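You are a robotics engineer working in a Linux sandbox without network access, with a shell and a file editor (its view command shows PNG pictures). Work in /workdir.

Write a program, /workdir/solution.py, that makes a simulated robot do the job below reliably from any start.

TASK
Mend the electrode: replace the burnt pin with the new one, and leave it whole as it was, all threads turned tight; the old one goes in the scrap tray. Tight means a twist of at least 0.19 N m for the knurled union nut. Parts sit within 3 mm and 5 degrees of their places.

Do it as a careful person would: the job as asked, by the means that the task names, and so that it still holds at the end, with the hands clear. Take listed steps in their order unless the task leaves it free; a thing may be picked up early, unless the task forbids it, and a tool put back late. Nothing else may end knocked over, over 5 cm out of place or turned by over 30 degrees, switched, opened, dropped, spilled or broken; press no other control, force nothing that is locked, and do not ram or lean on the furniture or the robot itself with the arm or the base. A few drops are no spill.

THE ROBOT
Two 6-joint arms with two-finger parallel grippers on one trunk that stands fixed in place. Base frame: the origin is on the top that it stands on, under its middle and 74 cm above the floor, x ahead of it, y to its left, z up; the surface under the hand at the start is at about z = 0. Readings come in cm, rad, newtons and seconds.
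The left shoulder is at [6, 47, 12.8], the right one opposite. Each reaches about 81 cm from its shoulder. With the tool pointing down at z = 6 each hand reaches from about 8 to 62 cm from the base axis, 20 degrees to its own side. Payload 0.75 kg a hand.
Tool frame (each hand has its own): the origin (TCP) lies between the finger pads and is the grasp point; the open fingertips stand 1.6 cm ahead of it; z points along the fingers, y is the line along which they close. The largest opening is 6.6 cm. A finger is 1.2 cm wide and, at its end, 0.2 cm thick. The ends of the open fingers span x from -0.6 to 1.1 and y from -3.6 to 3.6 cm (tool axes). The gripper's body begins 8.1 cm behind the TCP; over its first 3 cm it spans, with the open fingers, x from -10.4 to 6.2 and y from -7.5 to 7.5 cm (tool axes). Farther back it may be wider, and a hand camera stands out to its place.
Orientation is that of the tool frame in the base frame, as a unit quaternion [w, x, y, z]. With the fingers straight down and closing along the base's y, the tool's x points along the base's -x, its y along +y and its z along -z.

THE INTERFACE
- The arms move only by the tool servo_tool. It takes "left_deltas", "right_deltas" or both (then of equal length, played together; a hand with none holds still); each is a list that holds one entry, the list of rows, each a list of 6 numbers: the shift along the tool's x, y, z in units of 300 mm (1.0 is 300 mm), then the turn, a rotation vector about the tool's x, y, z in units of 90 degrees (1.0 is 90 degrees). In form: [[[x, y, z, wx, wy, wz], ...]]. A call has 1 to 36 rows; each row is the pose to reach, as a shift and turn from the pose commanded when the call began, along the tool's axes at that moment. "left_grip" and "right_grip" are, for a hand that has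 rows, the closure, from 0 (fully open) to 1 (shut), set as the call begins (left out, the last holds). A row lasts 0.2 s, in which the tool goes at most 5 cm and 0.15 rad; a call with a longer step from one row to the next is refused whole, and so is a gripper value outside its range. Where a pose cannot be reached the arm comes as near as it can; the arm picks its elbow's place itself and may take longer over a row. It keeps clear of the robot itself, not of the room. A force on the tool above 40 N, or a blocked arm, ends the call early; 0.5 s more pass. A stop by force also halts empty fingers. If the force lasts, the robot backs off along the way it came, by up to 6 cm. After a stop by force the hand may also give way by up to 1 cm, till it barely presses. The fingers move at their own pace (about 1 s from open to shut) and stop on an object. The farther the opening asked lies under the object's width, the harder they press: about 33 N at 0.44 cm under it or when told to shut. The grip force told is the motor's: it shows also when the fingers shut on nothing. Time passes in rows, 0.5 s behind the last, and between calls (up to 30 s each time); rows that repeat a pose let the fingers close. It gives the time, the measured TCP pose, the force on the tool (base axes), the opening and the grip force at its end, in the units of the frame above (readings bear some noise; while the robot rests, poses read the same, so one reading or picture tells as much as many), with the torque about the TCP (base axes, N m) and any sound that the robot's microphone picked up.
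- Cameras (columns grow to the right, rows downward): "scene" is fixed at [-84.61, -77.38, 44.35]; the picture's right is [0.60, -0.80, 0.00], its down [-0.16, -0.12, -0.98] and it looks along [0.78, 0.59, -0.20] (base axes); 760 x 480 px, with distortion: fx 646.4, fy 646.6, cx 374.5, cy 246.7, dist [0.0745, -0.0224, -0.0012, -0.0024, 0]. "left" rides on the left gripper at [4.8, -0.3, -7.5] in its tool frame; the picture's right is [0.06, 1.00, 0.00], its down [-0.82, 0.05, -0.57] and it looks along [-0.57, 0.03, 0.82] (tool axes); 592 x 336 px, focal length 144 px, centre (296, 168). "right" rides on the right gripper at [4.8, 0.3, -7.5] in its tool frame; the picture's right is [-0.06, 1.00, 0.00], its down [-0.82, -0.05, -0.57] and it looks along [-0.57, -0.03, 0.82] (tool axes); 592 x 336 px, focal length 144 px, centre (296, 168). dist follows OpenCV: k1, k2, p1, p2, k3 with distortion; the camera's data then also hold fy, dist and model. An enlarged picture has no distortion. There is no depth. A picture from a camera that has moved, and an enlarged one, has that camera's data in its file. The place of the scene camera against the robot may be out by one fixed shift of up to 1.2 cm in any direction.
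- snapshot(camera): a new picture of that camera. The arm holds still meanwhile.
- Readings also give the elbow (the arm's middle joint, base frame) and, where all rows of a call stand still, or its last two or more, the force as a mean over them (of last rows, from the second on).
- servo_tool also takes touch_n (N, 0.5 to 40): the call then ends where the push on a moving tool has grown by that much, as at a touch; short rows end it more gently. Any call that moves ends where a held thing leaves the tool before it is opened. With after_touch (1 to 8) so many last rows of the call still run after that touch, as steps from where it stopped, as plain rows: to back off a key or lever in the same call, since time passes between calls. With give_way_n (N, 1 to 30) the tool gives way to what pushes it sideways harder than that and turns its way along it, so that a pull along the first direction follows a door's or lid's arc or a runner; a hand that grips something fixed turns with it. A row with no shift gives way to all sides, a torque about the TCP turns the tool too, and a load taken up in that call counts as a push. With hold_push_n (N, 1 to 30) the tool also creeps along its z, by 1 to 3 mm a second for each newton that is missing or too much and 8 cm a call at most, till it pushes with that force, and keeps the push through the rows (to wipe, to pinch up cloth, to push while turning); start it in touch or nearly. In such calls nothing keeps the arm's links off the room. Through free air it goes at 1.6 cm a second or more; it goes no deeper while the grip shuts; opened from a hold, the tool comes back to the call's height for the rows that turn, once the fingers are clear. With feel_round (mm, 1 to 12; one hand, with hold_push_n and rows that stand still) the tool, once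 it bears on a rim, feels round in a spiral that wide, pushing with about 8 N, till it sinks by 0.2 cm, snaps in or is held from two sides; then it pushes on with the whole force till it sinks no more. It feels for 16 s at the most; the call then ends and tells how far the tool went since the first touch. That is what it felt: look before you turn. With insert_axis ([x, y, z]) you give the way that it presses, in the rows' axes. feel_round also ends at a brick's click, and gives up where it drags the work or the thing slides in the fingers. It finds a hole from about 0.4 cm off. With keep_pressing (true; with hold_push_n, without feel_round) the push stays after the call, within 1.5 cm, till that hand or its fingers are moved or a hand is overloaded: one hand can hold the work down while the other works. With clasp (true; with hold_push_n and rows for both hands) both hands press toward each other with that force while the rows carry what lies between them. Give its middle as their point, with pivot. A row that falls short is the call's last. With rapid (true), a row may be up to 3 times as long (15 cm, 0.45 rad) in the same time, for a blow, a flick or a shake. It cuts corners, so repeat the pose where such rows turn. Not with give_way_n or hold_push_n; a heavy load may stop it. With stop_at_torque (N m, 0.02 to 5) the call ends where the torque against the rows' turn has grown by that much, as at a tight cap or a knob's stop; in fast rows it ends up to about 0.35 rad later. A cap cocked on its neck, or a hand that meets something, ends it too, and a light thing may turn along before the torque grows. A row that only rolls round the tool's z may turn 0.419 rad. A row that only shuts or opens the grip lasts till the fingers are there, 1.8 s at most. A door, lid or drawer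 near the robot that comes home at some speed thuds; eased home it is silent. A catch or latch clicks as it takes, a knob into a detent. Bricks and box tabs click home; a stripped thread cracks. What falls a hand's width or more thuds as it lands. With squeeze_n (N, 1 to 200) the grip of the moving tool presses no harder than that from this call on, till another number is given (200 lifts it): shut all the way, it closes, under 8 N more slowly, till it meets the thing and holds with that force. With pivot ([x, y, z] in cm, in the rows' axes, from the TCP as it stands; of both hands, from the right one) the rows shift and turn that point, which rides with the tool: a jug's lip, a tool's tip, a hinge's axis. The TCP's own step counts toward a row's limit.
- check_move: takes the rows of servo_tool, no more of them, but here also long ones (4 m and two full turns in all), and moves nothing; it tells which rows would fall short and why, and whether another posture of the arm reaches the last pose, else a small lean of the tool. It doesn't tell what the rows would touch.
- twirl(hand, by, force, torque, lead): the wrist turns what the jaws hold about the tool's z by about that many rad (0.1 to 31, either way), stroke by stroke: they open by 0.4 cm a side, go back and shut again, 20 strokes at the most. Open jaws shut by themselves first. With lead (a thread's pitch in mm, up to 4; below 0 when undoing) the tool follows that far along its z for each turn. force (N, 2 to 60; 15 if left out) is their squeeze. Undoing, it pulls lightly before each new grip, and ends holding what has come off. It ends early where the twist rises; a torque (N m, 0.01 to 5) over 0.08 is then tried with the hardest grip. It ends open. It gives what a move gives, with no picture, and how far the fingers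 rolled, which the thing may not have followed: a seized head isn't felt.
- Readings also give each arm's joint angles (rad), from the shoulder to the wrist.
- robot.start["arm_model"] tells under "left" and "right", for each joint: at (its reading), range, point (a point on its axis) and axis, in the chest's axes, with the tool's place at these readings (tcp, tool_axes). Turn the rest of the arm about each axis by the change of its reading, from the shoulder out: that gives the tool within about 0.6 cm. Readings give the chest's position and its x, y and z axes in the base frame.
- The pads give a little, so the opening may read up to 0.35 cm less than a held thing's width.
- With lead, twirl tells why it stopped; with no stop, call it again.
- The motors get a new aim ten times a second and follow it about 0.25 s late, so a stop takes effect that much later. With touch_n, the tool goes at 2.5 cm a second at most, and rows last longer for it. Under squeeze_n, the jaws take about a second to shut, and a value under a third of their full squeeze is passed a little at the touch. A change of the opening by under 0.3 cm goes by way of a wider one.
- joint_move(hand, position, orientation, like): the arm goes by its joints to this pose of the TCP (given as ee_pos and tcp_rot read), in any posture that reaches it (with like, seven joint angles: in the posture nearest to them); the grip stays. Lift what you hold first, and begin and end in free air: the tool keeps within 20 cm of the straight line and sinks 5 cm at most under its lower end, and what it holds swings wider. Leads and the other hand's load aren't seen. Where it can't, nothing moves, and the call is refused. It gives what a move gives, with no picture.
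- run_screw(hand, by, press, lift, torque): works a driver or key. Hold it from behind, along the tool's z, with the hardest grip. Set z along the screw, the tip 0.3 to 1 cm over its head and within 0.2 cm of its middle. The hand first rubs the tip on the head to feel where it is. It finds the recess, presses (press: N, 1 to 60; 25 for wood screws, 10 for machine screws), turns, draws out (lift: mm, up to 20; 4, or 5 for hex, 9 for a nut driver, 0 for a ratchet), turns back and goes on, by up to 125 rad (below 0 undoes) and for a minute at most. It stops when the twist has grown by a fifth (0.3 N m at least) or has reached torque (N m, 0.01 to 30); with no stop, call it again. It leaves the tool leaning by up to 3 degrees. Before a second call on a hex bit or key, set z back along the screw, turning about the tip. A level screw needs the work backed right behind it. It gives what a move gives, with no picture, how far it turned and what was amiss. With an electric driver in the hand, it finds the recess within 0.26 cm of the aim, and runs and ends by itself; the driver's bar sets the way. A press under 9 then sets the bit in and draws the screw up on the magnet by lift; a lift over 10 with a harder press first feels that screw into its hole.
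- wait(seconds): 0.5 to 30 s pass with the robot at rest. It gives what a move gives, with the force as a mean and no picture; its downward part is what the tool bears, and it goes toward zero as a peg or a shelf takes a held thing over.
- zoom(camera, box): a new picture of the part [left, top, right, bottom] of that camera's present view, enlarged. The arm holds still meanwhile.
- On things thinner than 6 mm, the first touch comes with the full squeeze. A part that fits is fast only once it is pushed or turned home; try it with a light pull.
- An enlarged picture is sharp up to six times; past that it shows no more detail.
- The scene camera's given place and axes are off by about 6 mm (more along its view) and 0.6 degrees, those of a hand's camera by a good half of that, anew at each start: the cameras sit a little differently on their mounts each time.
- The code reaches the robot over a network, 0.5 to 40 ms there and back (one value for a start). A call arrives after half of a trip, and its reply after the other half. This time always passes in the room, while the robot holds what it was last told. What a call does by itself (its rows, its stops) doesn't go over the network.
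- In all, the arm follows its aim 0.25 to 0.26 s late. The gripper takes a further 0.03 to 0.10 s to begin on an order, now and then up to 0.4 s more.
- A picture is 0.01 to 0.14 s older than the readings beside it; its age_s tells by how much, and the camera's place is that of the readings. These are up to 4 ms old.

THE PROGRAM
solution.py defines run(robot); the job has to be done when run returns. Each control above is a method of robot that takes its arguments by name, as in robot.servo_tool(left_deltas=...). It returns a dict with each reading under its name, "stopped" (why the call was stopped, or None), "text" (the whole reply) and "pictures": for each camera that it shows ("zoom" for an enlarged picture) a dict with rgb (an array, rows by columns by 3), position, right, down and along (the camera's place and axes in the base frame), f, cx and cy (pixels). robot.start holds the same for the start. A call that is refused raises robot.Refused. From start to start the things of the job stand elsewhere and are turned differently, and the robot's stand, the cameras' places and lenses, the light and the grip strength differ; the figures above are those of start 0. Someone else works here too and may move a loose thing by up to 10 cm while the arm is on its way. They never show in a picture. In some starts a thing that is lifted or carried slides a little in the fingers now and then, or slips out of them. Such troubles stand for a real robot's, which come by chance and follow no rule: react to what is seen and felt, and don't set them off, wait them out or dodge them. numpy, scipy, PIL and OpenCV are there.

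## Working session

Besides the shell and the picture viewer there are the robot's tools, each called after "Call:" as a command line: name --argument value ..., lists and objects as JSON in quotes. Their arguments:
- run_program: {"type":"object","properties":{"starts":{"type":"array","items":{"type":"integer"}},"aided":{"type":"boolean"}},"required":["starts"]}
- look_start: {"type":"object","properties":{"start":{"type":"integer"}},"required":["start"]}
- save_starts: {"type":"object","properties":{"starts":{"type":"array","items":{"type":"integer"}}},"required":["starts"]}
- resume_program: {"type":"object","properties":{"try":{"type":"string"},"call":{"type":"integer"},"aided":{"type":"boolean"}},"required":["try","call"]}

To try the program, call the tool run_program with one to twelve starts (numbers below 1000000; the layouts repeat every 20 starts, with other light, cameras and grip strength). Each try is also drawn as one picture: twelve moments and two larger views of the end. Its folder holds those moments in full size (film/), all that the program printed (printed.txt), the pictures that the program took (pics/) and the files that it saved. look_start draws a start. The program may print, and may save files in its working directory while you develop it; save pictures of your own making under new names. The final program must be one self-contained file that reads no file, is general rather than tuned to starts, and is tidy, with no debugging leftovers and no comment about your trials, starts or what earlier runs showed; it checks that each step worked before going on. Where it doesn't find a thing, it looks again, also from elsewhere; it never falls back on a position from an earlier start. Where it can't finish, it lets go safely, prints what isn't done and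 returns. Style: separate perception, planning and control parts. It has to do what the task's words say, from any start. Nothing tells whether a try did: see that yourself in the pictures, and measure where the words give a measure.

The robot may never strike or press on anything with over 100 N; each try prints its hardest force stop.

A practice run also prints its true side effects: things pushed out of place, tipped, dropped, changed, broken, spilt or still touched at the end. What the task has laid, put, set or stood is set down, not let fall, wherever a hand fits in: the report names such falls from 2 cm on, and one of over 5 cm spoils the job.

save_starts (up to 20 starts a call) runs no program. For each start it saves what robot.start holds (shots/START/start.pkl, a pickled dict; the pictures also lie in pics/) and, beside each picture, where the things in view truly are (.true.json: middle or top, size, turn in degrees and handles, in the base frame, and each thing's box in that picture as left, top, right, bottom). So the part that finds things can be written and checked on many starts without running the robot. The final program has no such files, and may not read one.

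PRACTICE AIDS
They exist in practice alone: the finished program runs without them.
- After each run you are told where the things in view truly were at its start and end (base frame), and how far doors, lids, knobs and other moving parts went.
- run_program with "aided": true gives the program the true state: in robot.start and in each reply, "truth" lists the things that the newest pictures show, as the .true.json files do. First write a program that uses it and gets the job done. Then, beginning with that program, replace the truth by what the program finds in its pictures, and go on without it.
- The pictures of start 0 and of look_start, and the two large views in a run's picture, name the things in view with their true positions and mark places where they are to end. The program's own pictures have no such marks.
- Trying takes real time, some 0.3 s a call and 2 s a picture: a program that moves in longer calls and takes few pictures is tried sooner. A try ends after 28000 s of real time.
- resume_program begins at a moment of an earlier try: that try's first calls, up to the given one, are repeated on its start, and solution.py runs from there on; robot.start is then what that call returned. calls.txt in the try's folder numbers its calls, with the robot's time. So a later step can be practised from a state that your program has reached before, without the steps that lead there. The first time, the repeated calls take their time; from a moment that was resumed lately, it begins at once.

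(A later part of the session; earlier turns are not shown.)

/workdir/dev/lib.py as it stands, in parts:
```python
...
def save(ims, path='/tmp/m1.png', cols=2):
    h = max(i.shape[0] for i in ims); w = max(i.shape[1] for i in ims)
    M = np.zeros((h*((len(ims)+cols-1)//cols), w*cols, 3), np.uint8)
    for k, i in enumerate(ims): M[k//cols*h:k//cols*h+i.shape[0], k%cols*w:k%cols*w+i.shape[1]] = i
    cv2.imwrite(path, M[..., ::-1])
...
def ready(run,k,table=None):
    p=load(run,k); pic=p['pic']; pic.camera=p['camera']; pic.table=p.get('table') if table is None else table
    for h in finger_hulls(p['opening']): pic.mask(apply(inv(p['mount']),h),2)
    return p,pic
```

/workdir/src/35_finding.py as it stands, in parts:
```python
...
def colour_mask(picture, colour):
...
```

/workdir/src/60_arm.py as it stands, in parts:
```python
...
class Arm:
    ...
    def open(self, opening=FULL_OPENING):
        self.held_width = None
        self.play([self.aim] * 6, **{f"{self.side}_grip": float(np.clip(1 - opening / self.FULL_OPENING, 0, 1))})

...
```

```bash
cd /workdir; cat src/35_finding.py src/40_calibration.py src/50_planning.py
```

```text
# --------------------------------------------------------------------------------------------------
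# Perception: finding things by their colour and shape
# --------------------------------------------------------------------------------------------------

def disc(radius):
    return cv2.getStructuringElement(cv2.MORPH_ELLIPSE, (2 * int(radius) + 1,) * 2)


def table_tones(picture):
    """The tones of the bare table, from a wide picture taken from high above it."""
    steps = np.linspace(-20, 20, 41)
    below = picture.camera[:3, 3] * (1, 1, 0) + np.array([(x, y, 0) for x in steps for y in steps])
    pixels = picture.pixels_of(below)
    return np.median(picture.sample(pixels[picture.shows(pixels)][None])[0], axis=0)


def colour_mask(picture, colour):
    tones = cv2.GaussianBlur(picture.tones, (0, 0), 1.2) if colour == "table" else picture.tones
    bright, red, yellow = np.moveaxis(tones - picture.table, 2, 0)
    strength, hue = np.hypot(red, yellow), np.degrees(np.arctan2(yellow, red))
    if colour == "brass":
        mask = (strength > 0.2) & (hue > 45) & (hue < 85)
    elif colour == "copper":
        mask = (strength > 0.3) & (hue > 11) & (hue < 40)
    elif colour == "metal":
        mask = (strength > 0.25) & (hue > 11) & (hue < 85)
    elif colour == "red":
        mask = (strength > 0.45) & (np.abs(hue) < 10)
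    elif colour == "cream":
        mask = (yellow > 0.07) & (red > 0.025) & (bright > -0.1) & (cv2.dilate(np.uint8(strength > 0.24), disc(2)) == 0)
    else:
        mask = (strength < 0.06) & (bright < 0.5) & (bright > -0.6)
    return np.uint8(mask & (picture.masked == 0))


@dataclass
class Blob:
    """A patch of one colour: its points on a level plane, its area (cm2), and whether all of it shows."""
    mask: np.ndarray
    points: np.ndarray
    place: np.ndarray
    area: float
    whole: bool


def blobs(picture, colour, height, least_area):
    mask = cv2.morphologyEx(colour_mask(picture, colour), cv2.MORPH_CLOSE, disc(1))
    cut = cv2.dilate(np.pad(picture.masked[1:-1, 1:-1], 1, constant_values=1), disc(1))
    found = []
    for contour in cv2.findContours(mask, cv2.RETR_EXTERNAL, cv2.CHAIN_APPROX_SIMPLE)[0]:
        if cv2.contourArea(contour) < 6:
            continue
        filled = cv2.drawContours(np.zeros_like(mask), [contour], 0, 1, -1) > 0
        pixels = np.argwhere(filled)[:, ::-1]
        place = picture.on_level(pixels.mean(0), height)
        seen = apply(inv(picture.camera), place)
        area = len(pixels) * (seen[2] / picture.f) ** 2 * seen[2] / norm(seen)
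        if area > least_area and norm(seen) < 80:
            found.append(Blob(filled, picture.on_level(pixels, height), place, area, not cut[filled].any()))
    return found


def colour_share(picture, colour, points):
    """How many of those points that the picture shows have the colour."""
    pixels = picture.pixels_of(points)
    x, y = np.round(pixels[picture.shows(pixels)]).astype(int).T
    return colour_mask(picture, colour)[y, x].mean() if len(x) else 0.0


def bare_share(picture, place, radius):
    """How much of a ring round a place shows bare table."""
    return colour_share(picture, "table", circle(radius, 0, ANY, 60, place)[:, :3])


def welder_candidates(picture):
    """Places and headings of what could be the welder, the likeliest first."""
    found = []
    for blob in blobs(picture, "metal", 5.0, 15):
        bare = bare_share(picture, blob.place, 10.0)
        if blob.area < 110 and bare > 0.5:
            long_side = np.linalg.eigh(np.cov(blob.points[:, :2].T))[1][:, 1]
            found.append((bare ** 3 * min(blob.area, 35), blob.place, wrap(2 * (heading_of(long_side) - 90)) / 2))
    return [(place, heading) for _, place, heading in sorted(found, key=lambda item: -item[0])]


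def tray_place(picture):
    """The middle of the scrap tray and whether all of it shows, or None."""
    found = blobs(picture, "red", 2.0, 25)
    if not found:
        return None
    tray = max(found, key=lambda blob: blob.area)
    middle, size, _ = cv2.minAreaRect(np.float32(tray.points[:, :2]))
    return np.r_[middle, 0.0], tray.whole and min(size) > 8.5


def on_welder(place):
    return (np.abs(place[0]) < 4.6) & (np.abs(place[1]) < 8.0)


def part_candidates(picture, part):
    """Blobs that have a part's colour and about its size."""
    largest = 2.6 * part.radius * max(part.height, 2 * part.radius) + 2
    return [blob for blob in blobs(picture, part.colour, part.height / 2, 0.9 * part.radius ** 2)
            if blob.area < largest and bare_share(picture, blob.place, part.radius + 3.0) > 0.3]


@dataclass
class Sighting:
    """A part's pose in the bench frame, the tilt at which it rests, and how well the picture agrees."""
    pose: np.ndarray
    tilt: float
    merit: float


def resting_pose(picture, part, blob):
    """The way of lying on the table that explains a blob best."""
    def overlap(P):
        shape = part.silhouette(picture, P)
        return (shape & blob.mask).sum() / (shape | blob.mask).sum()

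    def centred(tilt, heading):
        P = part.at_rest(blob.place, tilt, heading)
        for _ in range(2):
            shape = np.argwhere(part.silhouette(picture, P))[:, ::-1]
            if len(shape):
                P = shifted(P, blob.place - picture.on_level(shape.mean(0), blob.place[2]))
        return P

    sightings = []
    for tilt in part.rests:
        P = max((centred(tilt, heading) for heading in (range(0, 360, 20) if 0 < tilt < 180 else [0])), key=overlap)
        upward = np.abs(P[2, :3])
        spread = np.r_[0.5 - 0.46 * upward, 0.005 + 0.2 * upward]
        fit = fit_outline(picture, inv(picture.camera) @ P, part.outline, spread, (8, 5, 4, 3))
        P = picture.camera @ fit.T
        sightings.append(Sighting(P, tilt, overlap(P) * (0.5 + 0.5 * fit.share)))
    debug("   rests", [(s.tilt, round(float(s.merit), 2)) for s in sightings])
    return max(sightings, key=lambda sighting: sighting.merit)


class TableMap:
    """How far each place on the table lies from any thing, and from tall things, by the latest pictures."""

    CELL, HALF = 0.5, 45

    def __init__(self):
        steps = np.arange(-self.HALF, self.HALF + 0.01, self.CELL)
        self.shape = (len(steps), len(steps))
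        self.places = np.stack(np.meshgrid(steps, steps, 0.0, indexing="ij"), -1).reshape(-1, 3)
        self.bare, self.taken = np.zeros((2, len(self.places)), np.uint8)
        self.room, self.room_from_tall = np.zeros((2, len(self.places)))

    def add(self, picture):
        pixels, seen = picture.pixels_of(self.places), apply(inv(picture.camera), self.places)
        shown = picture.shows(pixels) & (seen[:, 2] > 1) & (norm(seen, axis=1) < 2.2 * picture.camera[2, 3])
        x, y = np.round(pixels[shown]).astype(int).T
        self.bare[shown] = cv2.medianBlur(colour_mask(picture, "table"), 3)[y, x]
        self.taken[shown] = 1 - self.bare[shown]
        self.bare[on_welder(self.places.T)] = 0
        bulky = cv2.morphologyEx(self.taken.reshape(self.shape), cv2.MORPH_CLOSE, disc(2))
        bulky = cv2.morphologyEx(bulky, cv2.MORPH_OPEN, disc(6))
        _, labels, stats, _ = cv2.connectedComponentsWithStats(bulky)
        sizes = np.maximum(stats[:, cv2.CC_STAT_WIDTH], stats[:, cv2.CC_STAT_HEIGHT]) * self.CELL
        tall = bulky & (sizes[labels] > 22) & (labels != labels.ravel()[self.index((0, 0))])
        bare, inside, outside = (cv2.distanceTransform(mask.reshape(self.shape), cv2.DIST_L2, 5).ravel() * self.CELL
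                                 for mask in (self.bare, tall, 1 - tall))
        self.room, self.room_from_tall = bare, np.minimum(outside, 99) - inside

    def index(self, points):
        cells = np.round((np.asarray(points)[..., :2] + self.HALF) / self.CELL).astype(int)
        cells = np.clip(cells, 0, self.shape[0] - 1)
        return cells[..., 0] * self.shape[0] + cells[..., 1]


# --------------------------------------------------------------------------------------------------
# Perception: where a hand truly is
# --------------------------------------------------------------------------------------------------

class Calibration:
    """Maps an arm's readings to the bench frame: the base frame, moved to the table under the electrode.

    The unknowns are the six joints' offsets, the camera's seat on its mount, and the welder's place
    and turn. Every sight of the welder or of the hand's own fingers refines them.
    """

    SPREAD = np.r_[0.012, 0.012, 0.012, 0.04, 0.04, 0.06, [0.3] * 3, [0.004] * 3, 3.0, 3.0, 0.4, 0.15]
    JITTER = np.r_[[0.025] * 3, [0.001] * 3]

    def __init__(self, kinematics, mount):
        self.kinematics = kinematics
        self.mounts = [mount]
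        self.guess = np.zeros(16)
        self.state = np.zeros(16)
        self.sights = []

    def start_from(self, place, heading):
        self.guess[12:] = (place[0], place[1], 0.0, np.radians(heading))
        self.sights = [sight for sight in self.sights if sight[0] is None]
        self.state = self.guess.copy()
        self.solve()

    def bench(self, state=None):
        """The bench frame in the base frame."""
        return pose((self.state if state is None else state)[12:15])

    def welder(self, state=None):
        """The welder's pose in the bench frame."""
        return pose(R=rotation(UP * (self.state if state is None else state)[15]))

    def correction(self, q, state=None):
        """Takes a pose that is read at the joint angles q to the true pose in the bench frame."""
        state = self.state if state is None else state
        return inv(self.bench(state)) @ self.kinematics.forward(q + state[:6]) @ inv(self.kinematics.forward(q))

    def mount(self, state=None):
        """The camera in the tool's frame."""
        state = self.state if state is None else state
        first = self.mounts[0]
        mean = np.mean([untwist(inv(first) @ mount) for mount in self.mounts], axis=0)
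        return first @ twist(mean) @ twist(state[6:12])

    def camera(self, q, reported, state=None):
        state = self.state if state is None else state
        return self.correction(q, state) @ reported @ twist(state[6:12])

    def joints_for(self, T, seed):
        """The joint readings at which the tool truly has the pose T, or None."""
        q = self.kinematics.inverse(self.bench() @ T, seed + self.state[:6])
        return None if q is None else q - self.state[:6]

    def add_sight(self, fit, q=None, reported=None):
        """Takes in a fit of the welder, or (with no joint angles) a fit of the fingers."""
        lever = np.eye(6)
        lever[:3, 3:] = np.cross(np.eye(3), inv(fit.T)[:3, 3] * 0.5).T
        jitter = lever @ np.diag(self.JITTER ** 2) @ lever.T
        information = fit.information @ inv(np.eye(6) + jitter @ fit.information)
        values, vectors = np.linalg.eigh((information + information.T) / 2)
        self.sights.append((q, reported, inv(fit.T), (vectors * np.sqrt(np.maximum(values, 0))).T))
        self.solve()

    def misses(self, state):
        tool, welder = inv(self.mount(state)), self.welder(state)
        return [root @ untwist(measured @ (tool if q is None else inv(self.camera(q, reported, state)) @ welder))
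                for q, reported, measured, root in self.sights]

    def solve(self):
        for _ in range(3 if self.sights else 0):
            misses = np.array(self.misses(self.state))
            weight = np.repeat(1 / (1 + (misses ** 2).sum(1) / 60), 6)
            J = np.array([np.ravel(self.misses(self.state + step)) - misses.ravel()
                          for step in np.eye(16) * 1e-5]).T / 1e-5
            prior = self.SPREAD ** -2
            self.state -= np.linalg.solve(J.T @ (J * weight[:, None]) + np.diag(prior),
                                          J.T @ (weight * misses.ravel()) + prior * (self.state - self.guess))


# --------------------------------------------------------------------------------------------------
# Planning
# --------------------------------------------------------------------------------------------------

class Trouble(Exception):
    """A step did not work."""


class Dropped(Trouble):
    """The fingers have lost what they held."""


FINGER_LENGTH = 1.6                 # from the tool's origin to the fingertips
PAD_MIDDLE = np.array([0.2, 0, 0])  # where a part's axis is to pass, in the tool's frame
HAND_HULL = np.array([(x, side * y, -8.5) for side in (-1, 1) for x, y in ((-10.4, 3), (-3, 7.5), (3, 7.5), (6.2, 4))])
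CARRY_HEIGHT = 16.0                 # of the tool; whatever it holds then clears the electrode
SAFE_HEIGHT = 31.0                  # of the tool; it then clears all that stands on the table


def tool_over(place, heading, lean=0.0):
    """The tool pose that has the middle of its pads at a place."""
    return hand_down(place, heading, lean) @ pose(-PAD_MIDDLE)


def tool_holding(held, foot, heading, lean=0.0):
    """The tool pose that stands a part, held at that pose in the tool's frame, with its foot at a place."""
    level = hand_down((0, 0, 0), 0)[:3, :3]
    R = hand_down(foot, heading, lean)[:3, :3] @ level.T @ turn_onto(level @ held[:3, 2], UP) @ level
    return pose(foot - R @ held[:3, 3], R)


class Planner:
    """Chooses poses for one arm from its build and from the map of the table."""

    def __init__(self, calibration, table_map):
        self.calibration, self.kinematics, self.map = calibration, calibration.kinematics, table_map

    def shoulder(self):
        return apply(inv(self.calibration.bench()), self.kinematics.shoulder)

    def trunk(self):
        return inv(self.calibration.bench())[:3, 3]

    def azimuth(self, place):
        """The heading from the shoulder to a place: with it, the wrist is not rolled."""
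        return heading_of(np.asarray(place)[:2] - self.shoulder()[:2])

    def reaches(self, T):
        wrist = apply(T, (0, 0, -self.kinematics.hand_length)) - self.shoulder()
        return 14 < norm(wrist[:2]) and norm(wrist) < 0.975 * self.kinematics.reach

    def within_reach(self, T):
        """The pose, with the fingers leant outward as far as the arm needs to get there."""
        across = np.cross(direction(self.azimuth(T[:3, 3])), UP)
        for lean in range(0, 60, 3):
            leant = pose(T[:3, 3], rotation(across * np.radians(lean)) @ T[:3, :3])
            if self.reaches(leant):
                return leant
        raise Trouble("a place is out of the arm's reach")

    def hover(self, place, height, turn=0.0, back=0.0):
        """A pose over a place, or some way back from it so that the camera has it in full view."""
        heading = self.azimuth(place) + turn
        return self.within_reach(tool_over(np.r_[place[:2], height] - back * direction(heading), heading))

    def crowding(self, T, opening):
        """How near the hand comes to tall things and the trunk, and its fingertips to anything."""
        hull = apply(T, HAND_HULL)
        tips = apply(T, [(0.35, side * (opening / 2 + 0.3), FINGER_LENGTH) for side in (-1, 1)])
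        from_tall = self.map.room_from_tall[self.map.index(hull)].min()
        from_trunk = norm((hull - self.trunk())[:, :2], axis=1).min()
        from_things = self.map.room[self.map.index(tips)].min() if tips[:, 2].min() < 2.3 else 1.0
        return max(0, 1 - from_tall) + max(0, 5 - from_trunk) + 6 * max(0, 1 - from_things)

    def upright_grasps(self, place, opening):
        """Tool poses that take something upright at a place, the best first."""
        grasps = []
        for lean in (0, 10, 20, 30):
            for turn in range(-105, 106, 15) if lean == 0 else (0,):
                T = tool_over(place, self.azimuth(place) + turn, lean)
                if self.reaches(T):
                    grasps.append((self.crowding(T, opening) + abs(turn) / 60 + lean / 4, T))
        if not grasps:
            raise Trouble("a part is out of the arm's reach")
        return [T for _, T in sorted(grasps, key=lambda grasp: grasp[0])]

    def spot(self):
        """A roomy place near the welder to set a part down."""
        places = self.map.places
        from_shoulder, from_trunk = (norm((places - point)[:, :2], axis=1) for point in (self.shoulder(), self.trunk()))
        from_welder = norm(places, axis=1)
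        usable = (from_shoulder > 22) & (from_shoulder < 51) & (from_trunk > 14) & (from_welder < 24)
        usable &= (places[:, 0] > self.trunk()[0] + 4) & (self.map.room > 2.8) & (self.map.room_from_tall > 5)
        if not usable.any():
            return None
        merit = np.minimum(self.map.room, 5) + 0.3 * np.minimum(self.map.room_from_tall, 11) - 0.08 * from_welder
        return places[np.where(usable, merit, -np.inf).argmax()]

    def tray_pose(self, held, tray):
        """The tool pose that puts a pin's foot on the tray's floor, leaning so that it will lie down inside."""
        heading = self.azimuth(tray)
        for lean in range(42, 58, 3):
            for beyond in (1.5, 0.5):
                foot = tray + beyond * direction(heading) + UP * (0.4 + 0.8 * np.sin(np.radians(lean)))
                T = tool_holding(held, foot, heading, lean)
                if self.reaches(shifted(T, 4 * UP)):
                    return T
        raise Trouble("the scrap tray is out of the arm's reach")
```

```bash
cd /workdir; cat src/60_arm.py src/70_eye.py
```

```text
# --------------------------------------------------------------------------------------------------
# Control: one arm
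# --------------------------------------------------------------------------------------------------

class Link:
    """The robot, with its latest readings."""

    def __init__(self, robot):
        self.robot = robot
        self.readings = dict(robot.start)

    def call(self, name, **arguments):
        try:
            reply = getattr(self.robot, name)(**arguments)
        except self.robot.Refused as refusal:
            raise Trouble(f"the robot refused a call: {refusal}") from refusal
        self.readings.update(reply)
        return reply


class Arm:
    """Moves a soft, sticky arm to true poses in the bench frame.

    The joints trail their aim by friction and by a sag. A slight tremble of the aim overcomes the
    friction; the sag is learnt in free air, and the arm aims beyond its goal by as much.
    """

    FULL_OPENING = 6.6
    TREMBLE = np.array([0.009, 0.02, -0.012, 0.005, 0.007, 0.012])
    FADE = (1.0, 0.9, 0.8, 0.7, 0.55, 0.0)
    ROW_TURN = 0.1

    def __init__(self, link, side):
        self.link, self.side = link, side
        start = link.readings
        chest = pose(start["chest position"], np.array(start["chest axes"], float).T)
        self.kinematics = Kinematics(start["arm_model"][side], chest)
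        mount = inv(self.reported()) @ Picture(start["pictures"][side]).reported
        self.calibration = Calibration(self.kinematics, mount)
        self.sag = np.array([0.0, 0.012, 0.01, 0.0, 0.0, 0.0])
        self.aim = self.joints() - self.sag
        self.held_width = None

    def reading(self, name):
        return self.link.readings[f"{self.side}_{name}"]

    def reported(self):
        w, x, y, z = self.reading("tcp_rot")
        return pose(self.reading("ee_pos"), Rotation.from_quat([x, y, z, w]).as_matrix())

    def joints(self):
        return np.array(self.reading("joint angles"))[Kinematics.JOINTS]

    def opening(self):
        return self.reading("grip_width")

    def pose(self):
        """The tool's true pose."""
        return self.calibration.correction(self.joints()) @ self.reported()

    def aim_for(self, T):
        q = self.calibration.joints_for(T, self.joints())
        if not self.kinematics.allows(q):
            raise Trouble(f"the {self.side} arm does not reach {np.round(T[:3, 3])}")
        return q - self.sag

    def play(self, aims, **options):
        """Runs through a list of joint aims, one row each."""
        for first in range(0, len(aims), 36):
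            part, origin = aims[first:first + 36], inv(self.kinematics.forward(self.aim))
            rows = [untwist(origin @ self.kinematics.forward(q)) / np.repeat([30, np.pi / 2], 3) for q in part]
            reply = self.link.call("servo_tool", **{f"{self.side}_deltas": [np.array(rows).tolist()]}, **options)
            self.aim = self.joints() if reply["stopped"] else part[-1].copy()
            if self.held_width and self.opening() < 0.6 * self.held_width:
                self.held_width = None
                raise Dropped("a part slipped out of the fingers")
            if reply["stopped"]:
                raise Trouble(f"the {self.side} arm was stopped: {reply['stopped']}")

    def line(self, goal, step):
        """Joint aims along a straight line from the present aim to the goal; the wrist rolls evenly."""
        way = difference(self.kinematics.forward(self.aim), self.kinematics.forward(goal))
        turn = max(np.abs(goal - self.aim).max(), norm(way[3:]))
        count = int(np.ceil(max(norm(way[:3]) / step, turn / self.ROW_TURN, 1)))
        A, B = (self.kinematics.forward(np.r_[end[:5], 0.0]) for end in (self.aim, goal))
        aims, q = [], np.r_[self.aim[:5], 0.0]
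        for share in np.arange(1, count + 1) / count:
            q = self.kinematics.inverse(between(A, B, share), q)
            if q is None:
                raise Trouble(f"the {self.side} arm has no straight way")
            aims.append(q + np.r_[np.zeros(5), self.aim[5] + share * (goal[5] - self.aim[5])])
        return aims

    def travel(self, T, step=2.0):
        """Goes straight to a pose through free air, to within a centimetre."""
        aims = self.line(self.aim_for(T), step)
        self.play(aims + aims[-1:])

    def roll(self, degrees):
        """Turns the empty hand about its fingers' direction, counterclockwise as seen from behind."""
        count = int(np.ceil(abs(degrees) / 21))
        self.play([self.aim - np.r_[np.zeros(5), np.radians(degrees) * (k + 1) / count] for k in range(count)])

    def tremble(self, aims):
        shares = [1.0] * len(aims) + list(self.FADE)
        aims = aims + aims[-1:] * len(self.FADE)
        self.play([aim + self.TREMBLE * share * (-1) ** k for k, (aim, share) in enumerate(zip(aims, shares))])

    def glide(self, T, step=0.25):
        """Goes slowly and straight to a pose, yielding to what it touches. Returns how far off it stays."""
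        self.tremble(self.line(self.aim_for(T), step))
        debug("glide", T[:3, 3], "miss", self.pose()[:3, 3] - T[:3, 3], np.degrees(difference(T, self.pose())[3:]))
        return self.pose()[:3, 3] - T[:3, 3]

    def glide_round(self, T, degrees, rise=0.0):
        """Glides from a pose round the electrode's axis. Returns the pose that it aimed at last."""
        count = int(np.ceil(abs(np.radians(degrees)) / 0.105))
        poses = [twist(np.r_[rise * UP, np.radians(degrees) * UP] * (k + 1) / count) @ T for k in range(count)]
        self.tremble([self.aim_for(T)] + [self.aim_for(goal) for goal in poses])
        return poses[-1]

    def learn_sag(self, T, gain):
        self.sag += gain * np.linalg.solve(self.kinematics.jacobian(self.joints()), difference(T, self.pose()))

    def settle(self, T, tolerance=0.1, step=0.5, tries=6):
        """Brings the tool to a pose in free air, to within the tolerance (cm) if it can."""
        for _ in range(tries):
            miss = self.glide(T, step)
            if norm(miss) > 1.5:
                raise Trouble("something is in the hand's way")
            self.learn_sag(T, 0.9 if norm(miss) > 0.25 else 0.5)
            if norm(miss * (1, 1, 0.5)) < tolerance:
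                break
        debug("  sag", self.sag * 1e3)

    def open(self, opening=FULL_OPENING):
        self.held_width = None
        self.play([self.aim] * 6, **{f"{self.side}_grip": float(np.clip(1 - opening / self.FULL_OPENING, 0, 1))})

    def shut(self, width):
        """Shuts the fingers, and tells whether they hold something of about that width."""
        self.open(0.0)
        if abs(self.opening() - width) < 0.15 + 0.05 * width:
            self.held_width = width
        debug("shut", self.opening())
        return self.held_width is not None


# --------------------------------------------------------------------------------------------------
# Perception: looking through the hand's camera
# --------------------------------------------------------------------------------------------------

class Eye:
    """Takes pictures from where the arm stands, and keeps the calibration and the map up to date."""

    def __init__(self, arm):
        self.arm, self.link, self.calibration = arm, arm.link, arm.calibration
        self.lens = self.link.readings["pictures"][arm.side]
        self.table = None
        self.map = TableMap()

    def picture(self, target=None, width=None):
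        """A wide picture, or an enlarged one that shows so many centimetres round a point."""
        arm, lens = self.arm, self.lens
        if target is None:
            data = self.link.call("snapshot", camera=arm.side)["pictures"][arm.side]
        else:
            x, y, depth = apply(inv(arm.pose() @ self.calibration.mount()), target)
            size, scale = np.array(lens["rgb"].shape[1::-1]), lens["f"] / max(depth, 1.0)
            part = size * np.clip(width * scale / size[1], 1 / 6, 1)
            corner = np.clip(np.array([x, y]) * scale + (lens["cx"], lens["cy"]) - part / 2, 0, size - part)
            box = np.round(np.r_[corner, corner + part]).astype(int).tolist()
            data = self.link.call("zoom", camera=arm.side, box=box)["pictures"]["zoom"]
        picture = Picture(data)
        self.calibration.mounts.append(inv(arm.reported()) @ picture.reported)
        picture.camera = self.calibration.camera(arm.joints(), picture.reported)
        for hull in finger_hulls(arm.opening()):
            picture.mask(apply(inv(self.calibration.mount()), hull), 3)
        if self.table is None and target is None:
            self.table = table_tones(picture)
        picture.table = self.table
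        keep(arm, data, picture)
        return picture

    def overview(self):
        picture = self.picture()
        self.map.add(picture)
        return picture

    def sight_fingers(self):
        """Refines the camera's seat by the open fingertips."""
        picture = self.picture(apply(self.arm.pose(), (0, 0, 1.2)), 6.4)
        picture.masked[:] = 0
        outline = finger_outline(self.arm.opening())
        expected = inv(self.calibration.mount())
        T = slide_outline(picture, expected, lambda eye: outline, 44, [pose(UP * z) for z in (-0.5, 0, 0.5)])
        T = pose(apply(T, UP) - expected[:3, 2], expected[:3, :3])
        fit = fit_outline(picture, T, lambda eye: outline, [0.5] * 3 + [0.004] * 3, expected=expected)
        debug("fingers", fit.share, untwist(inv(expected) @ fit.T))
        if fit.share > 0.8:
            fit.information[3:], fit.information[:, 3:] = 0, 0
            self.calibration.add_sight(fit)
        return fit.share > 0.8

    def sight_welder(self, model, search=False):
        """Refines the calibration by the welder's edges. A search allows for its place to be only guessed."""
        picture = self.picture((0, 0, 3), 22 if search else 16)
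        T = expected = inv(picture.camera) @ self.calibration.welder()
        if search:
            variants = [twist((0, 0, z, 0, 0, turn)) for z in (-1, 0, 1) for turn in np.linspace(-0.35, 0.35, 15)]
            T = slide_outline(picture, T, model, 60, variants)
        else:
            T = slide_outline(picture, T, model, 20)
        fit = fit_outline(picture, T, model, [2.0] * 3 + [0.1] * 3)
        debug("welder", fit.share, fit.count, untwist(inv(expected) @ fit.T) * [1, 1, 1, 57.3, 57.3, 57.3])
        if fit.share > 0.7 and fit.count > 80:
            self.calibration.add_sight(fit, self.arm.joints(), picture.reported)
        return fit.share > 0.7 and fit.count > 80

    def sight_part(self, part, near, within):
        """The part as it rests on the table within some distance of a place, or None."""
        picture = self.picture(np.r_[near[:2], part.height / 2], 2 * within + 7)
        found = [resting_pose(picture, part, blob) for blob in part_candidates(picture, part)
                 if norm((blob.place - near)[:2]) < within + 1]
        best = max(found, key=lambda sighting: sighting.merit, default=None)
        debug("sight", part.name, best and (best.pose[:3, 3], best.tilt, round(best.merit, 2)))
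        return best if best and best.merit > 0.55 else None

    def sight_held(self, part, expected, spread):
        """Fits a part between the fingers. Returns its pose in the tool's frame and the share of edges found."""
        picture = self.picture(apply(self.arm.pose() @ expected, UP * part.height * 0.6), 5.8)
        mount = self.calibration.mount()
        start = inv(mount) @ expected
        fit = fit_outline(picture, slide_outline(picture, start, part.outline, 24), part.outline, spread, expected=start)
        debug("held", part.name, (mount @ fit.T)[:3, 3], np.degrees((mount @ fit.T)[:2, 2]), fit.share)
        return mount @ fit.T, fit.share
```

```bash
cd /workdir; cat src/80_job.py
```

```text
# --------------------------------------------------------------------------------------------------
# Control: the job
# --------------------------------------------------------------------------------------------------

AXIS = np.zeros(3)
HOLDER_TOP = 7.5
PITCH = 0.15


class Job:
    def __init__(self, robot):
        self.link = Link(robot)
        self.arm, self.idle_arm = Arm(self.link, "right"), Arm(self.link, "left")
        self.eye = Eye(self.arm)
        self.plan = Planner(self.arm.calibration, self.eye.map)
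        self.places = {}
        self.part = self.held = None

    # Getting about

    def go(self, T):
        """Goes to a pose by way of a height that clears the electrode."""
        now = self.arm.pose()
        if norm((T - now)[:2, 3]) > 2.5:
            if now[2, 3] < CARRY_HEIGHT - 1.5:
                self.arm.travel(self.plan.within_reach(pose(np.r_[now[:2, 3], CARRY_HEIGHT], now[:3, :3])))
            if T[2, 3] < CARRY_HEIGHT - 1.5:
                self.arm.travel(self.plan.within_reach(pose(np.r_[T[:2, 3], CARRY_HEIGHT], T[:3, :3])))
        self.arm.travel(T)

    def heading(self):
        return self.plan.azimuth(AXIS)

    # Finding the welder

    def park_idle_arm(self):
        shoulder = self.idle_arm.kinematics.shoulder
        self.idle_arm.travel(hand_down((shoulder[0] + 20, shoulder[1] - 4, SAFE_HEIGHT + 1), -10))

    def find_welder(self):
        calibration = self.arm.calibration
        for x, y, heading in ((17, -10, 0), (26, -12, 0), (14, -22, 60), (14, -4, -30)):
            calibration.start_from(AXIS, 0)
            self.arm.travel(self.plan.within_reach(hand_down((x, y, SAFE_HEIGHT), heading)))
            if not calibration.sights:
                self.eye.sight_fingers()
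            for place, _ in welder_candidates(self.eye.picture())[:2]:
                calibration.start_from(AXIS, 0)
                self.arm.travel(self.plan.hover(place, SAFE_HEIGHT, back=4))
                for closer, turn in welder_candidates(self.eye.picture()):
                    if norm((closer - place)[:2]) < 9:
                        calibration.start_from(closer, turn)
                        if self.eye.sight_welder(assembled_outline, search=True):
                            return
                        break
        raise Trouble("the welder was not found")

    def calibrate(self):
        """Looks at the welder from several sides, and at the table round it."""
        sights = 0
        for height, turn, back in ((23, 0, 2), (21, -75, -1), (15, -60, 0), (17, 50, 0), (15, 0, -1), (14, -15, 0)):
            self.arm.travel(self.plan.hover(AXIS, height, turn, back))
            sights += self.eye.sight_welder(assembled_outline)
            if all(sight[0] is not None for sight in self.arm.calibration.sights):
                self.eye.sight_fingers()
            if height > 16:
                self.eye.overview()
        if sights < 3:
            raise Trouble("the welder does not look as it should")

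    # Handling one part

    def grasp(self, part, P):
        """Shuts the fingers on a part that has the pose P."""
        if not self.arm.shut(part.width):
            self.arm.open()
            raise Trouble(f"the fingers did not get the {part.name}")
        self.part, self.held = part, inv(self.arm.pose()) @ P
        self.held[:3, 3] -= (0, part.middle(self.held)[1], 0)

    def release(self, opening=Arm.FULL_OPENING):
        self.arm.open(opening)
        self.part = None

    def draw_out(self, steps):
        """Lifts straight up, a little at a time, so that nothing jams."""
        start = self.arm.pose()
        for rise in steps:
            goal = shifted(start, rise * UP)
            for _ in range(3):
                miss = self.arm.glide(goal)
                if miss[2] < -0.7:
                    raise Trouble(f"the {self.part.name} does not come free")
                self.arm.learn_sag(goal, 0.5)
                if norm(miss[:2]) < 0.08 + 0.04 * rise:
                    break

    def take_off(self, part):
        T = tool_over(UP * (part.seat + part.grip), self.heading())
        self.go(shifted(T, 4.5 * UP))
        self.arm.open(part.width + 2.6)
        self.arm.settle(shifted(T, 2 * UP), 0.2)
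        self.arm.settle(T)
        self.grasp(part, pose(UP * part.seat))
        self.draw_out((0.8, 1.6, 2.5, 3.4, 5.0) if part is HEAD else (1.0, 2.4, 4.0))

    def free_spot(self):
        for turn, back in ((0, 6), (-70, 0), (70, 0)):
            self.go(self.plan.hover(AXIS - 6 * direction(self.heading()), 24, turn, back - 6))
            self.eye.overview()
            spot = self.plan.spot()
            debug("spot", spot)
            if spot is not None:
                return spot
        raise Trouble("there is no room on the table")

    def lower_onto(self, T):
        """Glides down to a pose, and on till the held part bears on something."""
        for depth in (0.35, 0.8, 1.3):
            if self.arm.glide(shifted(T, -depth * UP))[2] > 0.2:
                return
        raise Trouble(f"the {self.part.name} found nothing to stand on")

    def set_down(self, spot):
        part = self.part
        T = tool_holding(self.held, spot, self.plan.azimuth(spot))
        self.go(shifted(T, 2.5 * UP))
        self.arm.settle(shifted(T, 1.0 * UP), 0.25)
        self.lower_onto(T)
        self.arm.glide(T)
        self.release()
        self.places[part] = spot
        self.arm.glide(shifted(T, (part.height - part.grip + 2.4) * UP), 0.5)

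    # Finding and fetching loose parts

    def search(self, part):
        """Looks for a part on the table: first where it was, then from place after place."""
        heading = self.heading()
        round_welder = [(along * direction(heading) + across * direction(heading + 90), turn)
                        for along, across, turn in ((-6, 0, 0), (-16, 0, 0), (-8, 3, 70), (-8, 0, -70), (6, 0, 0))]
        views = [(self.places[part], 0)] if part in self.places else []
        for place, turn in views + round_welder:
            self.go(self.plan.hover(place, 24, turn))
            candidates = part_candidates(self.eye.overview(), part)
            for blob in sorted(candidates, key=lambda blob: -blob.area)[:3]:
                if not on_welder(blob.place) and self.eye.map.room_from_tall[self.eye.map.index(blob.place)] > 0:
                    self.go(self.plan.hover(blob.place, CARRY_HEIGHT + 1, back=1))
                    sighting = self.eye.sight_part(part, blob.place, 2.5)
                    if sighting:
                        self.places[part] = part.middle(sighting.pose)
                        return sighting
        raise Trouble(f"the {part.name} was not found")

    def fetch(self, part):
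        """Picks up a part that stands on the table, looking again at each stage of the way down."""
        sighting = self.search(part)
        opening = min(part.width + 3.0, Arm.FULL_OPENING)
        T = self.plan.upright_grasps(sighting.pose[:3, 3] + UP * part.grip, opening)[0]
        above = part.height - part.grip + FINGER_LENGTH + 1.2
        self.go(self.plan.within_reach(shifted(T, (above + 2) * UP)))
        for rise, tolerance in ((above, 0.25), (0.0, 0.12)):
            self.arm.settle(shifted(T, rise * UP), tolerance)
            again = self.eye.sight_part(part, sighting.pose[:3, 3], 1.0)
            if again is None or again.tilt != 0:
                raise Trouble(f"the {part.name} is no longer where it was")
            T = shifted(T, (again.pose - sighting.pose)[:3, 3] * (1, 1, 0))
            sighting = again
        if norm((T - self.arm.pose())[:2, 3]) > 0.2:
            self.arm.settle(T)
        self.grasp(part, pose(sighting.pose[:3, 3] * (1, 1, 0)))
        self.eye.sight_held(part, self.held, (0.4, 0.1, 0.4, 0.03, 0.15, 0.01))
        self.arm.glide(shifted(T, 1.5 * UP), 0.5)

    # The steps

    def nut_grip(self, level, turn):
        return tool_over(UP * (level + NUT.grip), self.heading() + turn)

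    def unscrew_nut(self):
        level = NUT.seat
        self.go(shifted(self.nut_grip(level, -145), 6 * UP))
        self.arm.settle(shifted(self.nut_grip(level, -145), 2.5 * UP), 0.25)
        for _ in range(16):
            self.arm.settle(self.nut_grip(level, -145), 0.15)
            self.grasp(NUT, pose(UP * level))
            height = self.arm.pose()[2, 3]
            start = self.nut_grip(height - NUT.grip, -145)
            end = self.arm.glide_round(start, 180, 0.5)
            state(self.arm, "turned")
            if self.arm.pose()[2, 3] > height + 0.3:
                self.draw_out((1.2, 2.6, 5.0))
                return
            self.arm.glide(shifted(end, (PITCH / 2 - 0.5) * UP))
            self.release()
            self.arm.roll(-180)
            level = min(level + PITCH / 2, NUT.seat + 0.7)
        raise Trouble("the union nut does not come off")

    def find_tray(self):
        for height, turn, ahead in ((22, 0, 2), (24, -70, 4), (24, 70, 4), (26, 0, -12)):
            self.go(self.plan.hover(AXIS + ahead * direction(self.heading()), height, turn))
            found = tray_place(self.eye.overview())
            if found and found[1]:
                return found[0]
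        raise Trouble("the scrap tray was not found")

    def scrap(self, tray):
        for _ in range(3):
            T = self.plan.tray_pose(self.held, tray)
            back = -direction(self.plan.azimuth(tray))
            self.go(self.plan.within_reach(shifted(T, 12 * UP + 6 * back)))
            found = tray_place(self.eye.picture())
            debug("tray", tray, found)
            if found and norm(found[0] - tray) < 1.5:
                break
            tray = found[0] if found else self.find_tray()
        self.arm.travel(shifted(T, 4 * UP))
        self.arm.settle(shifted(T, 1.2 * UP), 0.3)
        self.arm.glide(shifted(T, -0.1 * UP))
        self.release(3.0)
        self.arm.travel(shifted(T, 5 * UP))
        self.arm.travel(self.plan.within_reach(shifted(T, 12 * UP + 6 * back)))
        self.arm.open()
        self.eye.picture(tray, 16)

    def insert(self, stages):
        """Puts the held part onto the electrode's axis. Stages are the heights of its foot on the way down."""
        part = self.part

        def at(height):
            return tool_holding(self.held, UP * height, self.heading())

        self.go(at(stages[0] + 1.5))
        self.eye.sight_held(part, self.held, (0.4, 0.1, 0.4, 0.03, 0.15, 0.01))
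        self.arm.settle(at(stages[0]), 0.08)
        self.eye.sight_held(part, self.held, (0.4, 0.1, 0.4, 0.03, 0.15, 0.01))
        for height in stages[1:]:
            self.arm.glide(at(height), 0.15)
            debug("  foot", (self.arm.pose() @ self.held)[:3, 3])
            self.eye.sight_held(part, self.held, (0.4, 0.1, 0.4, 0.03, 0.15, 0.01))
            tell(self.link, 'new pin', 'electrode head', 'knurled union nut')
```

```bash
cd /workdir; for s in 40 56; do echo == $s; tail -25 runs/014_start$s/out.txt | cut -c1-200; done; echo; sed -n '/CHECKPOINT/,$p' runs/014_start54/out.txt | cut -c1-190 | grep -v '  sag\|  pic'
```

```text
== 40
glide [ 0.02  0.13 11.07] miss [ 0.01 -0.06 -0.1 ] [-0.17  0.01  0.09]
glide [ 0.02  0.13 12.47] miss [-0.05 -0.08  0.04] [-0.08  0.09  0.01]
glide [ 0.02  0.13 14.07] miss [ 0.02 -0.01 -0.04] [ 0.08 -0.08  0.1 ]
  pic 16 call 139
tray [ 0.75 22.64  0.  ] (array([ 0.56, 22.87,  0.  ]), False)
glide [ 0.67 21.19  5.62] miss [-0.03  0.01  0.07] [-0.14  0.12 -0.03]
  sag [ 0.54 13.09 14.17  6.6  -0.72 -5.57]
glide [ 0.67 21.19  4.32] miss [-0.05 -0.   -0.05] [ 0.04  0.29 -0.05]
  pic 17 call 147
CHECKPOINT 147 
  pic 18 call 149
  pic 19 call 151
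   rests [(0, 0.76), (95, 0.22)]
sight new pin (array([10.3 , -8.76,  0.02]), 0, np.float64(0.76))
glide [10.28 -8.56  8.52] miss [0.23 0.15 0.22] [ 0.73 -0.48  0.21]
glide [10.28 -8.56  8.52] miss [-0.07  0.   -0.06] [-0.1   0.32 -0.28]
  sag [-2.59  8.95 12.5   6.52 -6.53 -9.59]
  pic 20 call 155
   rests [(0, 0.72), (95, 0.33)]
sight new pin (array([10.27, -8.75,  0.02]), 0, np.float64(0.72))
glide [10.25 -8.55  4.42] miss [-0.07 -0.08  0.04] [-0.33  0.07  0.04]
  sag [-1.7   8.81 11.92  5.78 -2.88 -8.58]
  pic 21 call 157
   rests [(0, 0.55), (95, 0.39)]
sight new pin (array([10.27, -8.78,  0.1 ]), 0, np.float64(0.55))
== 56
glide [ 0.01  0.15 13.99] miss [-0.06 -0.19 -0.16] [-0.44  0.27  0.07]
  pic 17 call 145
tray [ 0.43 22.78  0.  ] (array([ 0.39, 22.96,  0.  ]), False)
glide [ 0.11 21.43  5.57] miss [-0.25 -0.14  0.35] [-0.07  0.01  0.26]
glide [ 0.11 21.43  5.57] miss [-0.05  0.05  0.04] [ 0.09 -0.07 -0.03]
  sag [ 1.13  7.69 28.93 -0.05 -0.67 -2.79]
glide [ 0.11 21.43  4.27] miss [-0.01 -0.    0.08] [ 0.2   0.12 -0.03]
  pic 18 call 154
CHECKPOINT 154 
  pic 19 call 156
  pic 20 call 158
  pic 21 call 160
   rests [(0, 0.8), (95, 0.21)]
sight new pin (array([ -5.88, -21.39,   0.  ]), 0, np.float64(0.8))
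glide [ -5.81 -21.2    8.5 ] miss [0.3  0.48 0.65] [ 0.94 -0.76 -0.12]
glide [ -5.81 -21.2    8.5 ] miss [0.06 0.13 0.01] [ 0.17 -0.06  0.1 ]
  sag [ 1.8   3.16 11.82 -6.45  1.53  1.93]
  pic 22 call 164
   rests [(0, 0.64), (95, 0.31)]
sight new pin (array([ -5.86, -21.39,   0.02]), 0, np.float64(0.64))
glide [ -5.79 -21.2    4.4 ] miss [0.01 0.02 0.07] [ 0.2  -0.05 -0.14]
  sag [ 1.7   1.61 12.08 -6.2   1.08  2.95]
  pic 23 call 166
   rests [(0, 0.53), (95, 0.43)]
sight new pin (array([ -5.81, -21.32,   0.02]), 0, np.float64(0.53))

CHECKPOINT 149 
   rests [(0, 0.75), (95, 0.23)]
sight new pin (array([-6.84,  8.58,  0.  ]), 0, np.float64(0.75))
glide [-6.74  8.75  8.5 ] miss [ 0.1   0.18 -0.14] [0.29 0.14 0.31]
   rests [(0, 0.82), (95, 0.34)]
sight new pin (array([-6.79,  8.58,  0.01]), 0, np.float64(0.82))
glide [-6.69  8.75  4.4 ] miss [-0.16  0.11  0.29] [ 0.44  0.36 -0.03]
glide [-6.69  8.75  4.4 ] miss [ 0.01 -0.06 -0.15] [-0.1  -0.08  0.22]
   rests [(0, 0.61), (95, 0.39)]
sight new pin (array([-6.77,  8.59,  0.01]), 0, np.float64(0.61))
shut 0.85
held new pin [-0.03  0.06  4.09] [ 1.31 -0.49] 0.812
glide [-6.67  8.76  5.9 ] miss [-0.13 -0.16 -0.55] [-0.82  0.03  0.01]
held new pin [ 0.26 -0.39  4.97] [-1.07  1.22] 0.349
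glide [-0.01 -0.02 12.15] miss [ 0.07 -0.03 -0.01] [-0.23 -0.04  0.03]
held new pin [-0.05  0.03  4.38] [1.06 0.19] 0.853
glide [-0.01 -0.02 11.05] miss [ 0.06 -0.06  0.12] [ 0.17 -0.14  0.08]
  foot [ 0.07 -0.05  6.92]
held new pin [-0.18  0.02  3.55] [-0.37 -1.2 ] 0.375
   truth new pin ([13.0, -0.1, 9.4], 26.0, 0, [6.6, 12.3])
   truth electrode head ([22.4, -6.5, 1.4], -75.0, 0, [0.0, 2.7])
   truth knurled union nut ([22.5, 0.5, 1.0], 34.0, 0, [0.0, 1.9])
glide [-0.01 -0.02  9.45] miss [0.06 0.01 0.65] [ 0.5  -0.16 -0.03]
  foot [0.07 0.05 5.85]
held new pin [0.06 0.31 4.31] [ 0.44 -2.62] 0.372
   truth new pin ([13.0, 0.0, 8.3], 26.0, 0, [5.5, 11.2])
   truth electrode head ([22.4, -6.5, 1.4], -75.0, 0, [0.0, 2.7])
   truth knurled union nut ([22.5, 0.5, 1.0], 34.0, 0, [0.0, 1.9])
glide [ 0.04 -0.01 13.6 ] miss [-0.   -0.05 -0.37] [-0.56  0.09  0.02]
CHECKPOINT 176 
   rests [(0, 0.9), (100, 0.55), (180, 0.78)]
sight electrode head (array([ 9.45, -6.39,  0.  ]), 0, np.float64(0.9))
glide [ 9.53 -6.21  5.45] miss [-0.04  0.02  0.18] [ 0.16 -0.15  0.06]
   rests [(0, 0.79), (100, 0.62), (180, 0.61)]
sight electrode head (array([ 9.53, -6.39,  0.01]), 0, np.float64(0.79))
glide [ 9.61 -6.2   2.9 ] miss [-0.03 -0.   -0.11] [-0.04  0.03  0.16]
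   rests [(0, 0.77), (100, 0.58), (180, 0.53)]
sight electrode head (array([ 9.56, -6.37,  0.02]), 0, np.float64(0.77))
shut 2.23
held electrode head [0.17 0.02 2.76] [0.66 0.31] 0.78
glide [ 9.64 -6.19  4.4 ] miss [-0.16 -0.28 -0.49] [-0.88  0.4  -0.05]
held electrode head [0.15 0.02 3.17] [0.93 0.17] 0.776
glide [ 0.01  0.06 14.41] miss [ 0.13 -0.16 -0.16] [-0.09  0.   -0.05]
glide [ 0.01  0.06 14.41] miss [-0.15 -0.14 -0.03] [-0.24  0.17 -0.06]
glide [ 0.01  0.06 14.41] miss [-0.    0.12 -0.09] [-0.17 -0.08 -0.06]
glide [ 0.01  0.06 14.41] miss [ 0.02  0.05 -0.07] [-0.41  0.02 -0.06]
held electrode head [0.15 0.02 3.17] [0.96 0.16] 0.791
glide [ 0.01  0.06 12.61] miss [-0.02  0.    0.1 ] [-0.    0.09  0.02]
  foot [-0.02  0.    9.9 ]
held electrode head [0.3  0.09 3.05] [-0.9  -1.05] 0.621
   truth new pin ([12.9, -0.1, 8.4], 25.0, 3, [5.5, 11.3])
   truth electrode head ([12.9, -0.2, 10.9], -61.0, 0, [9.5, 12.3])
   truth knurled union nut ([22.5, 0.5, 1.0], 34.0, 0, [0.0, 1.9])
glide [ 0.01  0.06 10.71] miss [0.03 0.05 0.33] [ 0.56 -0.02 -0.06]
  foot [0.03 0.08 8.23]
held electrode head [ 0.29 -0.03  3.16] [-3.28  2.59] 0.515
   truth new pin ([13.0, -0.1, 8.4], 24.0, 2, [5.5, 11.3])
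   truth electrode head ([12.9, -0.1, 9.2], -62.0, 0, [7.9, 10.6])
   truth knurled union nut ([22.5, 0.5, 1.0], 34.0, 0, [0.0, 1.9])
glide [0.01 0.06 9.51] miss [0.09 0.12 0.69] [ 0.87 -0.2  -0.03]
  foot [0.1  0.17 7.39]
held electrode head [0.05 0.01 2.75] [3.33 1.02] 0.435
   truth new pin ([13.0, 0.0, 8.4], 23.0, 0, [5.5, 11.2])
   truth electrode head ([13.0, 0.0, 8.4], -61.0, 1, [7.0, 9.7])
   truth knurled union nut ([22.5, 0.5, 1.0], 34.0, 0, [0.0, 1.9])
glide [ 0.1   0.19 13.7 ] miss [ 0.01 -0.02 -0.14] [-0.17 -0.02  0.02]
CHECKPOINT 206 
   rests [(0, 0.86), (90, 0.44), (180, 0.64)]
sight union nut (array([9.56, 0.43, 0.01]), 0, np.float64(0.86))
glide [9.62 0.62 4.69] miss [-0.06  0.08  0.24] [0.22 0.08 0.08]
   rests [(0, 0.73), (90, 0.45), (180, 0.66)]
sight union nut (array([9.64, 0.45, 0.02]), 0, np.float64(0.73))
glide [9.7  0.64 1.91] miss [-0.07  0.03 -0.03] [ 0.21 -0.04 -0.  ]
   rests [(0, 0.71), (90, 0.49), (180, 0.61)]
sight union nut (array([9.64, 0.48, 0.01]), 0, np.float64(0.71))
shut 4.07
held union nut [0.39 0.04 1.68] [ 0.13 -0.11] 0.571
glide [9.7  0.67 3.41] miss [-0.04 -0.07 -0.81] [-0.6   0.08  0.05]
held union nut [0.41 0.03 1.63] [-0.91  0.64] 0.523
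glide [ 0.04  0.24 13.48] miss [ 0.11  0.11 -0.27] [ 0.02 -0.13 -0.25]
glide [ 0.04  0.24 13.48] miss [-0.07 -0.08 -0.22] [-0.45  0.07  0.15]
glide [ 0.04  0.24 13.48] miss [ 0.05 -0.09 -0.18] [-0.39 -0.18  0.15]
glide [ 0.04  0.24 13.48] miss [ 0.01 -0.05 -0.1 ] [-0.21  0.13  0.16]
held union nut [0.39 0.02 1.64] [-0.45  0.89] 0.478
glide [ 0.04  0.24 11.88] miss [ 0.02 -0.03  0.38] [ 0.43 -0.07 -0.1 ]
  foot [ 0.02 -0.02 10.38]
held union nut [0.19 0.04 1.92] [1.54 0.08] 0.586
   truth new pin ([13.0, 0.0, 8.4], 23.0, 0, [5.5, 11.2])
   truth electrode head ([13.0, 0.0, 8.4], -62.0, 0, [7.0, 9.7])
   truth knurled union nut ([12.9, -0.1, 11.3], 44.0, 1, [10.3, 12.3])
glide [ 0.04  0.24 10.08] miss [-0.13 -0.04  0.49] [ 0.45  0.11 -0.03]
  foot [-0.13 -0.03  8.69]
held union nut [0.29 0.1  1.82] [ 0.09 -1.17] 0.495
   truth new pin ([13.0, 0.0, 8.4], 23.0, 0, [5.5, 11.2])
   truth electrode head ([13.0, 0.0, 8.4], -62.0, 0, [7.0, 9.7])
   truth knurled union nut ([12.8, -0.1, 9.6], 44.0, 1, [8.6, 10.6])
glide [0.04 0.24 8.88] miss [0.07 0.11 0.49] [ 0.6  -0.05 -0.07]
  foot [0.07 0.13 7.49]
held union nut [0.28 0.06 1.85] [-2.08 -2.4 ] 0.421
   truth new pin ([13.0, 0.0, 8.4], 24.0, 0, [5.5, 11.2])
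   truth electrode head ([13.0, 0.0, 8.4], -62.0, 0, [7.0, 9.7])
   truth knurled union nut ([13.0, 0.0, 8.4], 44.0, 0, [7.5, 9.4])
CHECKPOINT 233 
```

```bash
cd /workdir; cat > /tmp/a.py <<'EOF'
exec(open('/workdir/dev/lib.py').read())
ims=[]
for run,ks in (('014_start40',(20,21)),('014_start56',(22,23))):
    for k in ks:
        p,pic=ready(run,k)
        m=colour_mask(pic,'cream')
        im=pic.rgb.copy(); im[cv2.morphologyEx(m,cv2.MORPH_GRADIENT,np.ones((2,2),np.uint8))>0]=(255,0,0)
        im[cv2.morphologyEx(pic.masked,cv2.MORPH_GRADIENT,np.ones((2,2),np.uint8))>0]=(0,0,255)
        ims.append(im)
save(ims)
EOF
python3 /tmp/a.py; grep -n 'pic' runs/014_start54/out.txt | tail -28 | tr '\n' ' '
```

```text
133:  pic 21 call 159 137:  pic 22 call 161 140:  pic 23 call 166 144:  pic 24 call 168 148:  pic 25 call 170 155:  pic 26 call 172 161:  pic 27 call 175 163:  pic 28 call 179 164:  pic 29 call 181 169:  pic 30 call 184 174:  pic 31 call 186 178:  pic 32 call 188 181:  pic 33 call 192 188:  pic 34 call 197 192:  pic 35 call 199 199:  pic 36 call 201 206:  pic 37 call 203 212:  pic 38 call 206 214:  pic 39 call 209 215:  pic 40 call 211 220:  pic 41 call 214 225:  pic 42 call 216 229:  pic 43 call 218 232:  pic 44 call 222 239:  pic 45 call 227 243:  pic 46 call 229 250:  pic 47 call 231 257:  pic 48 call 233 
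```

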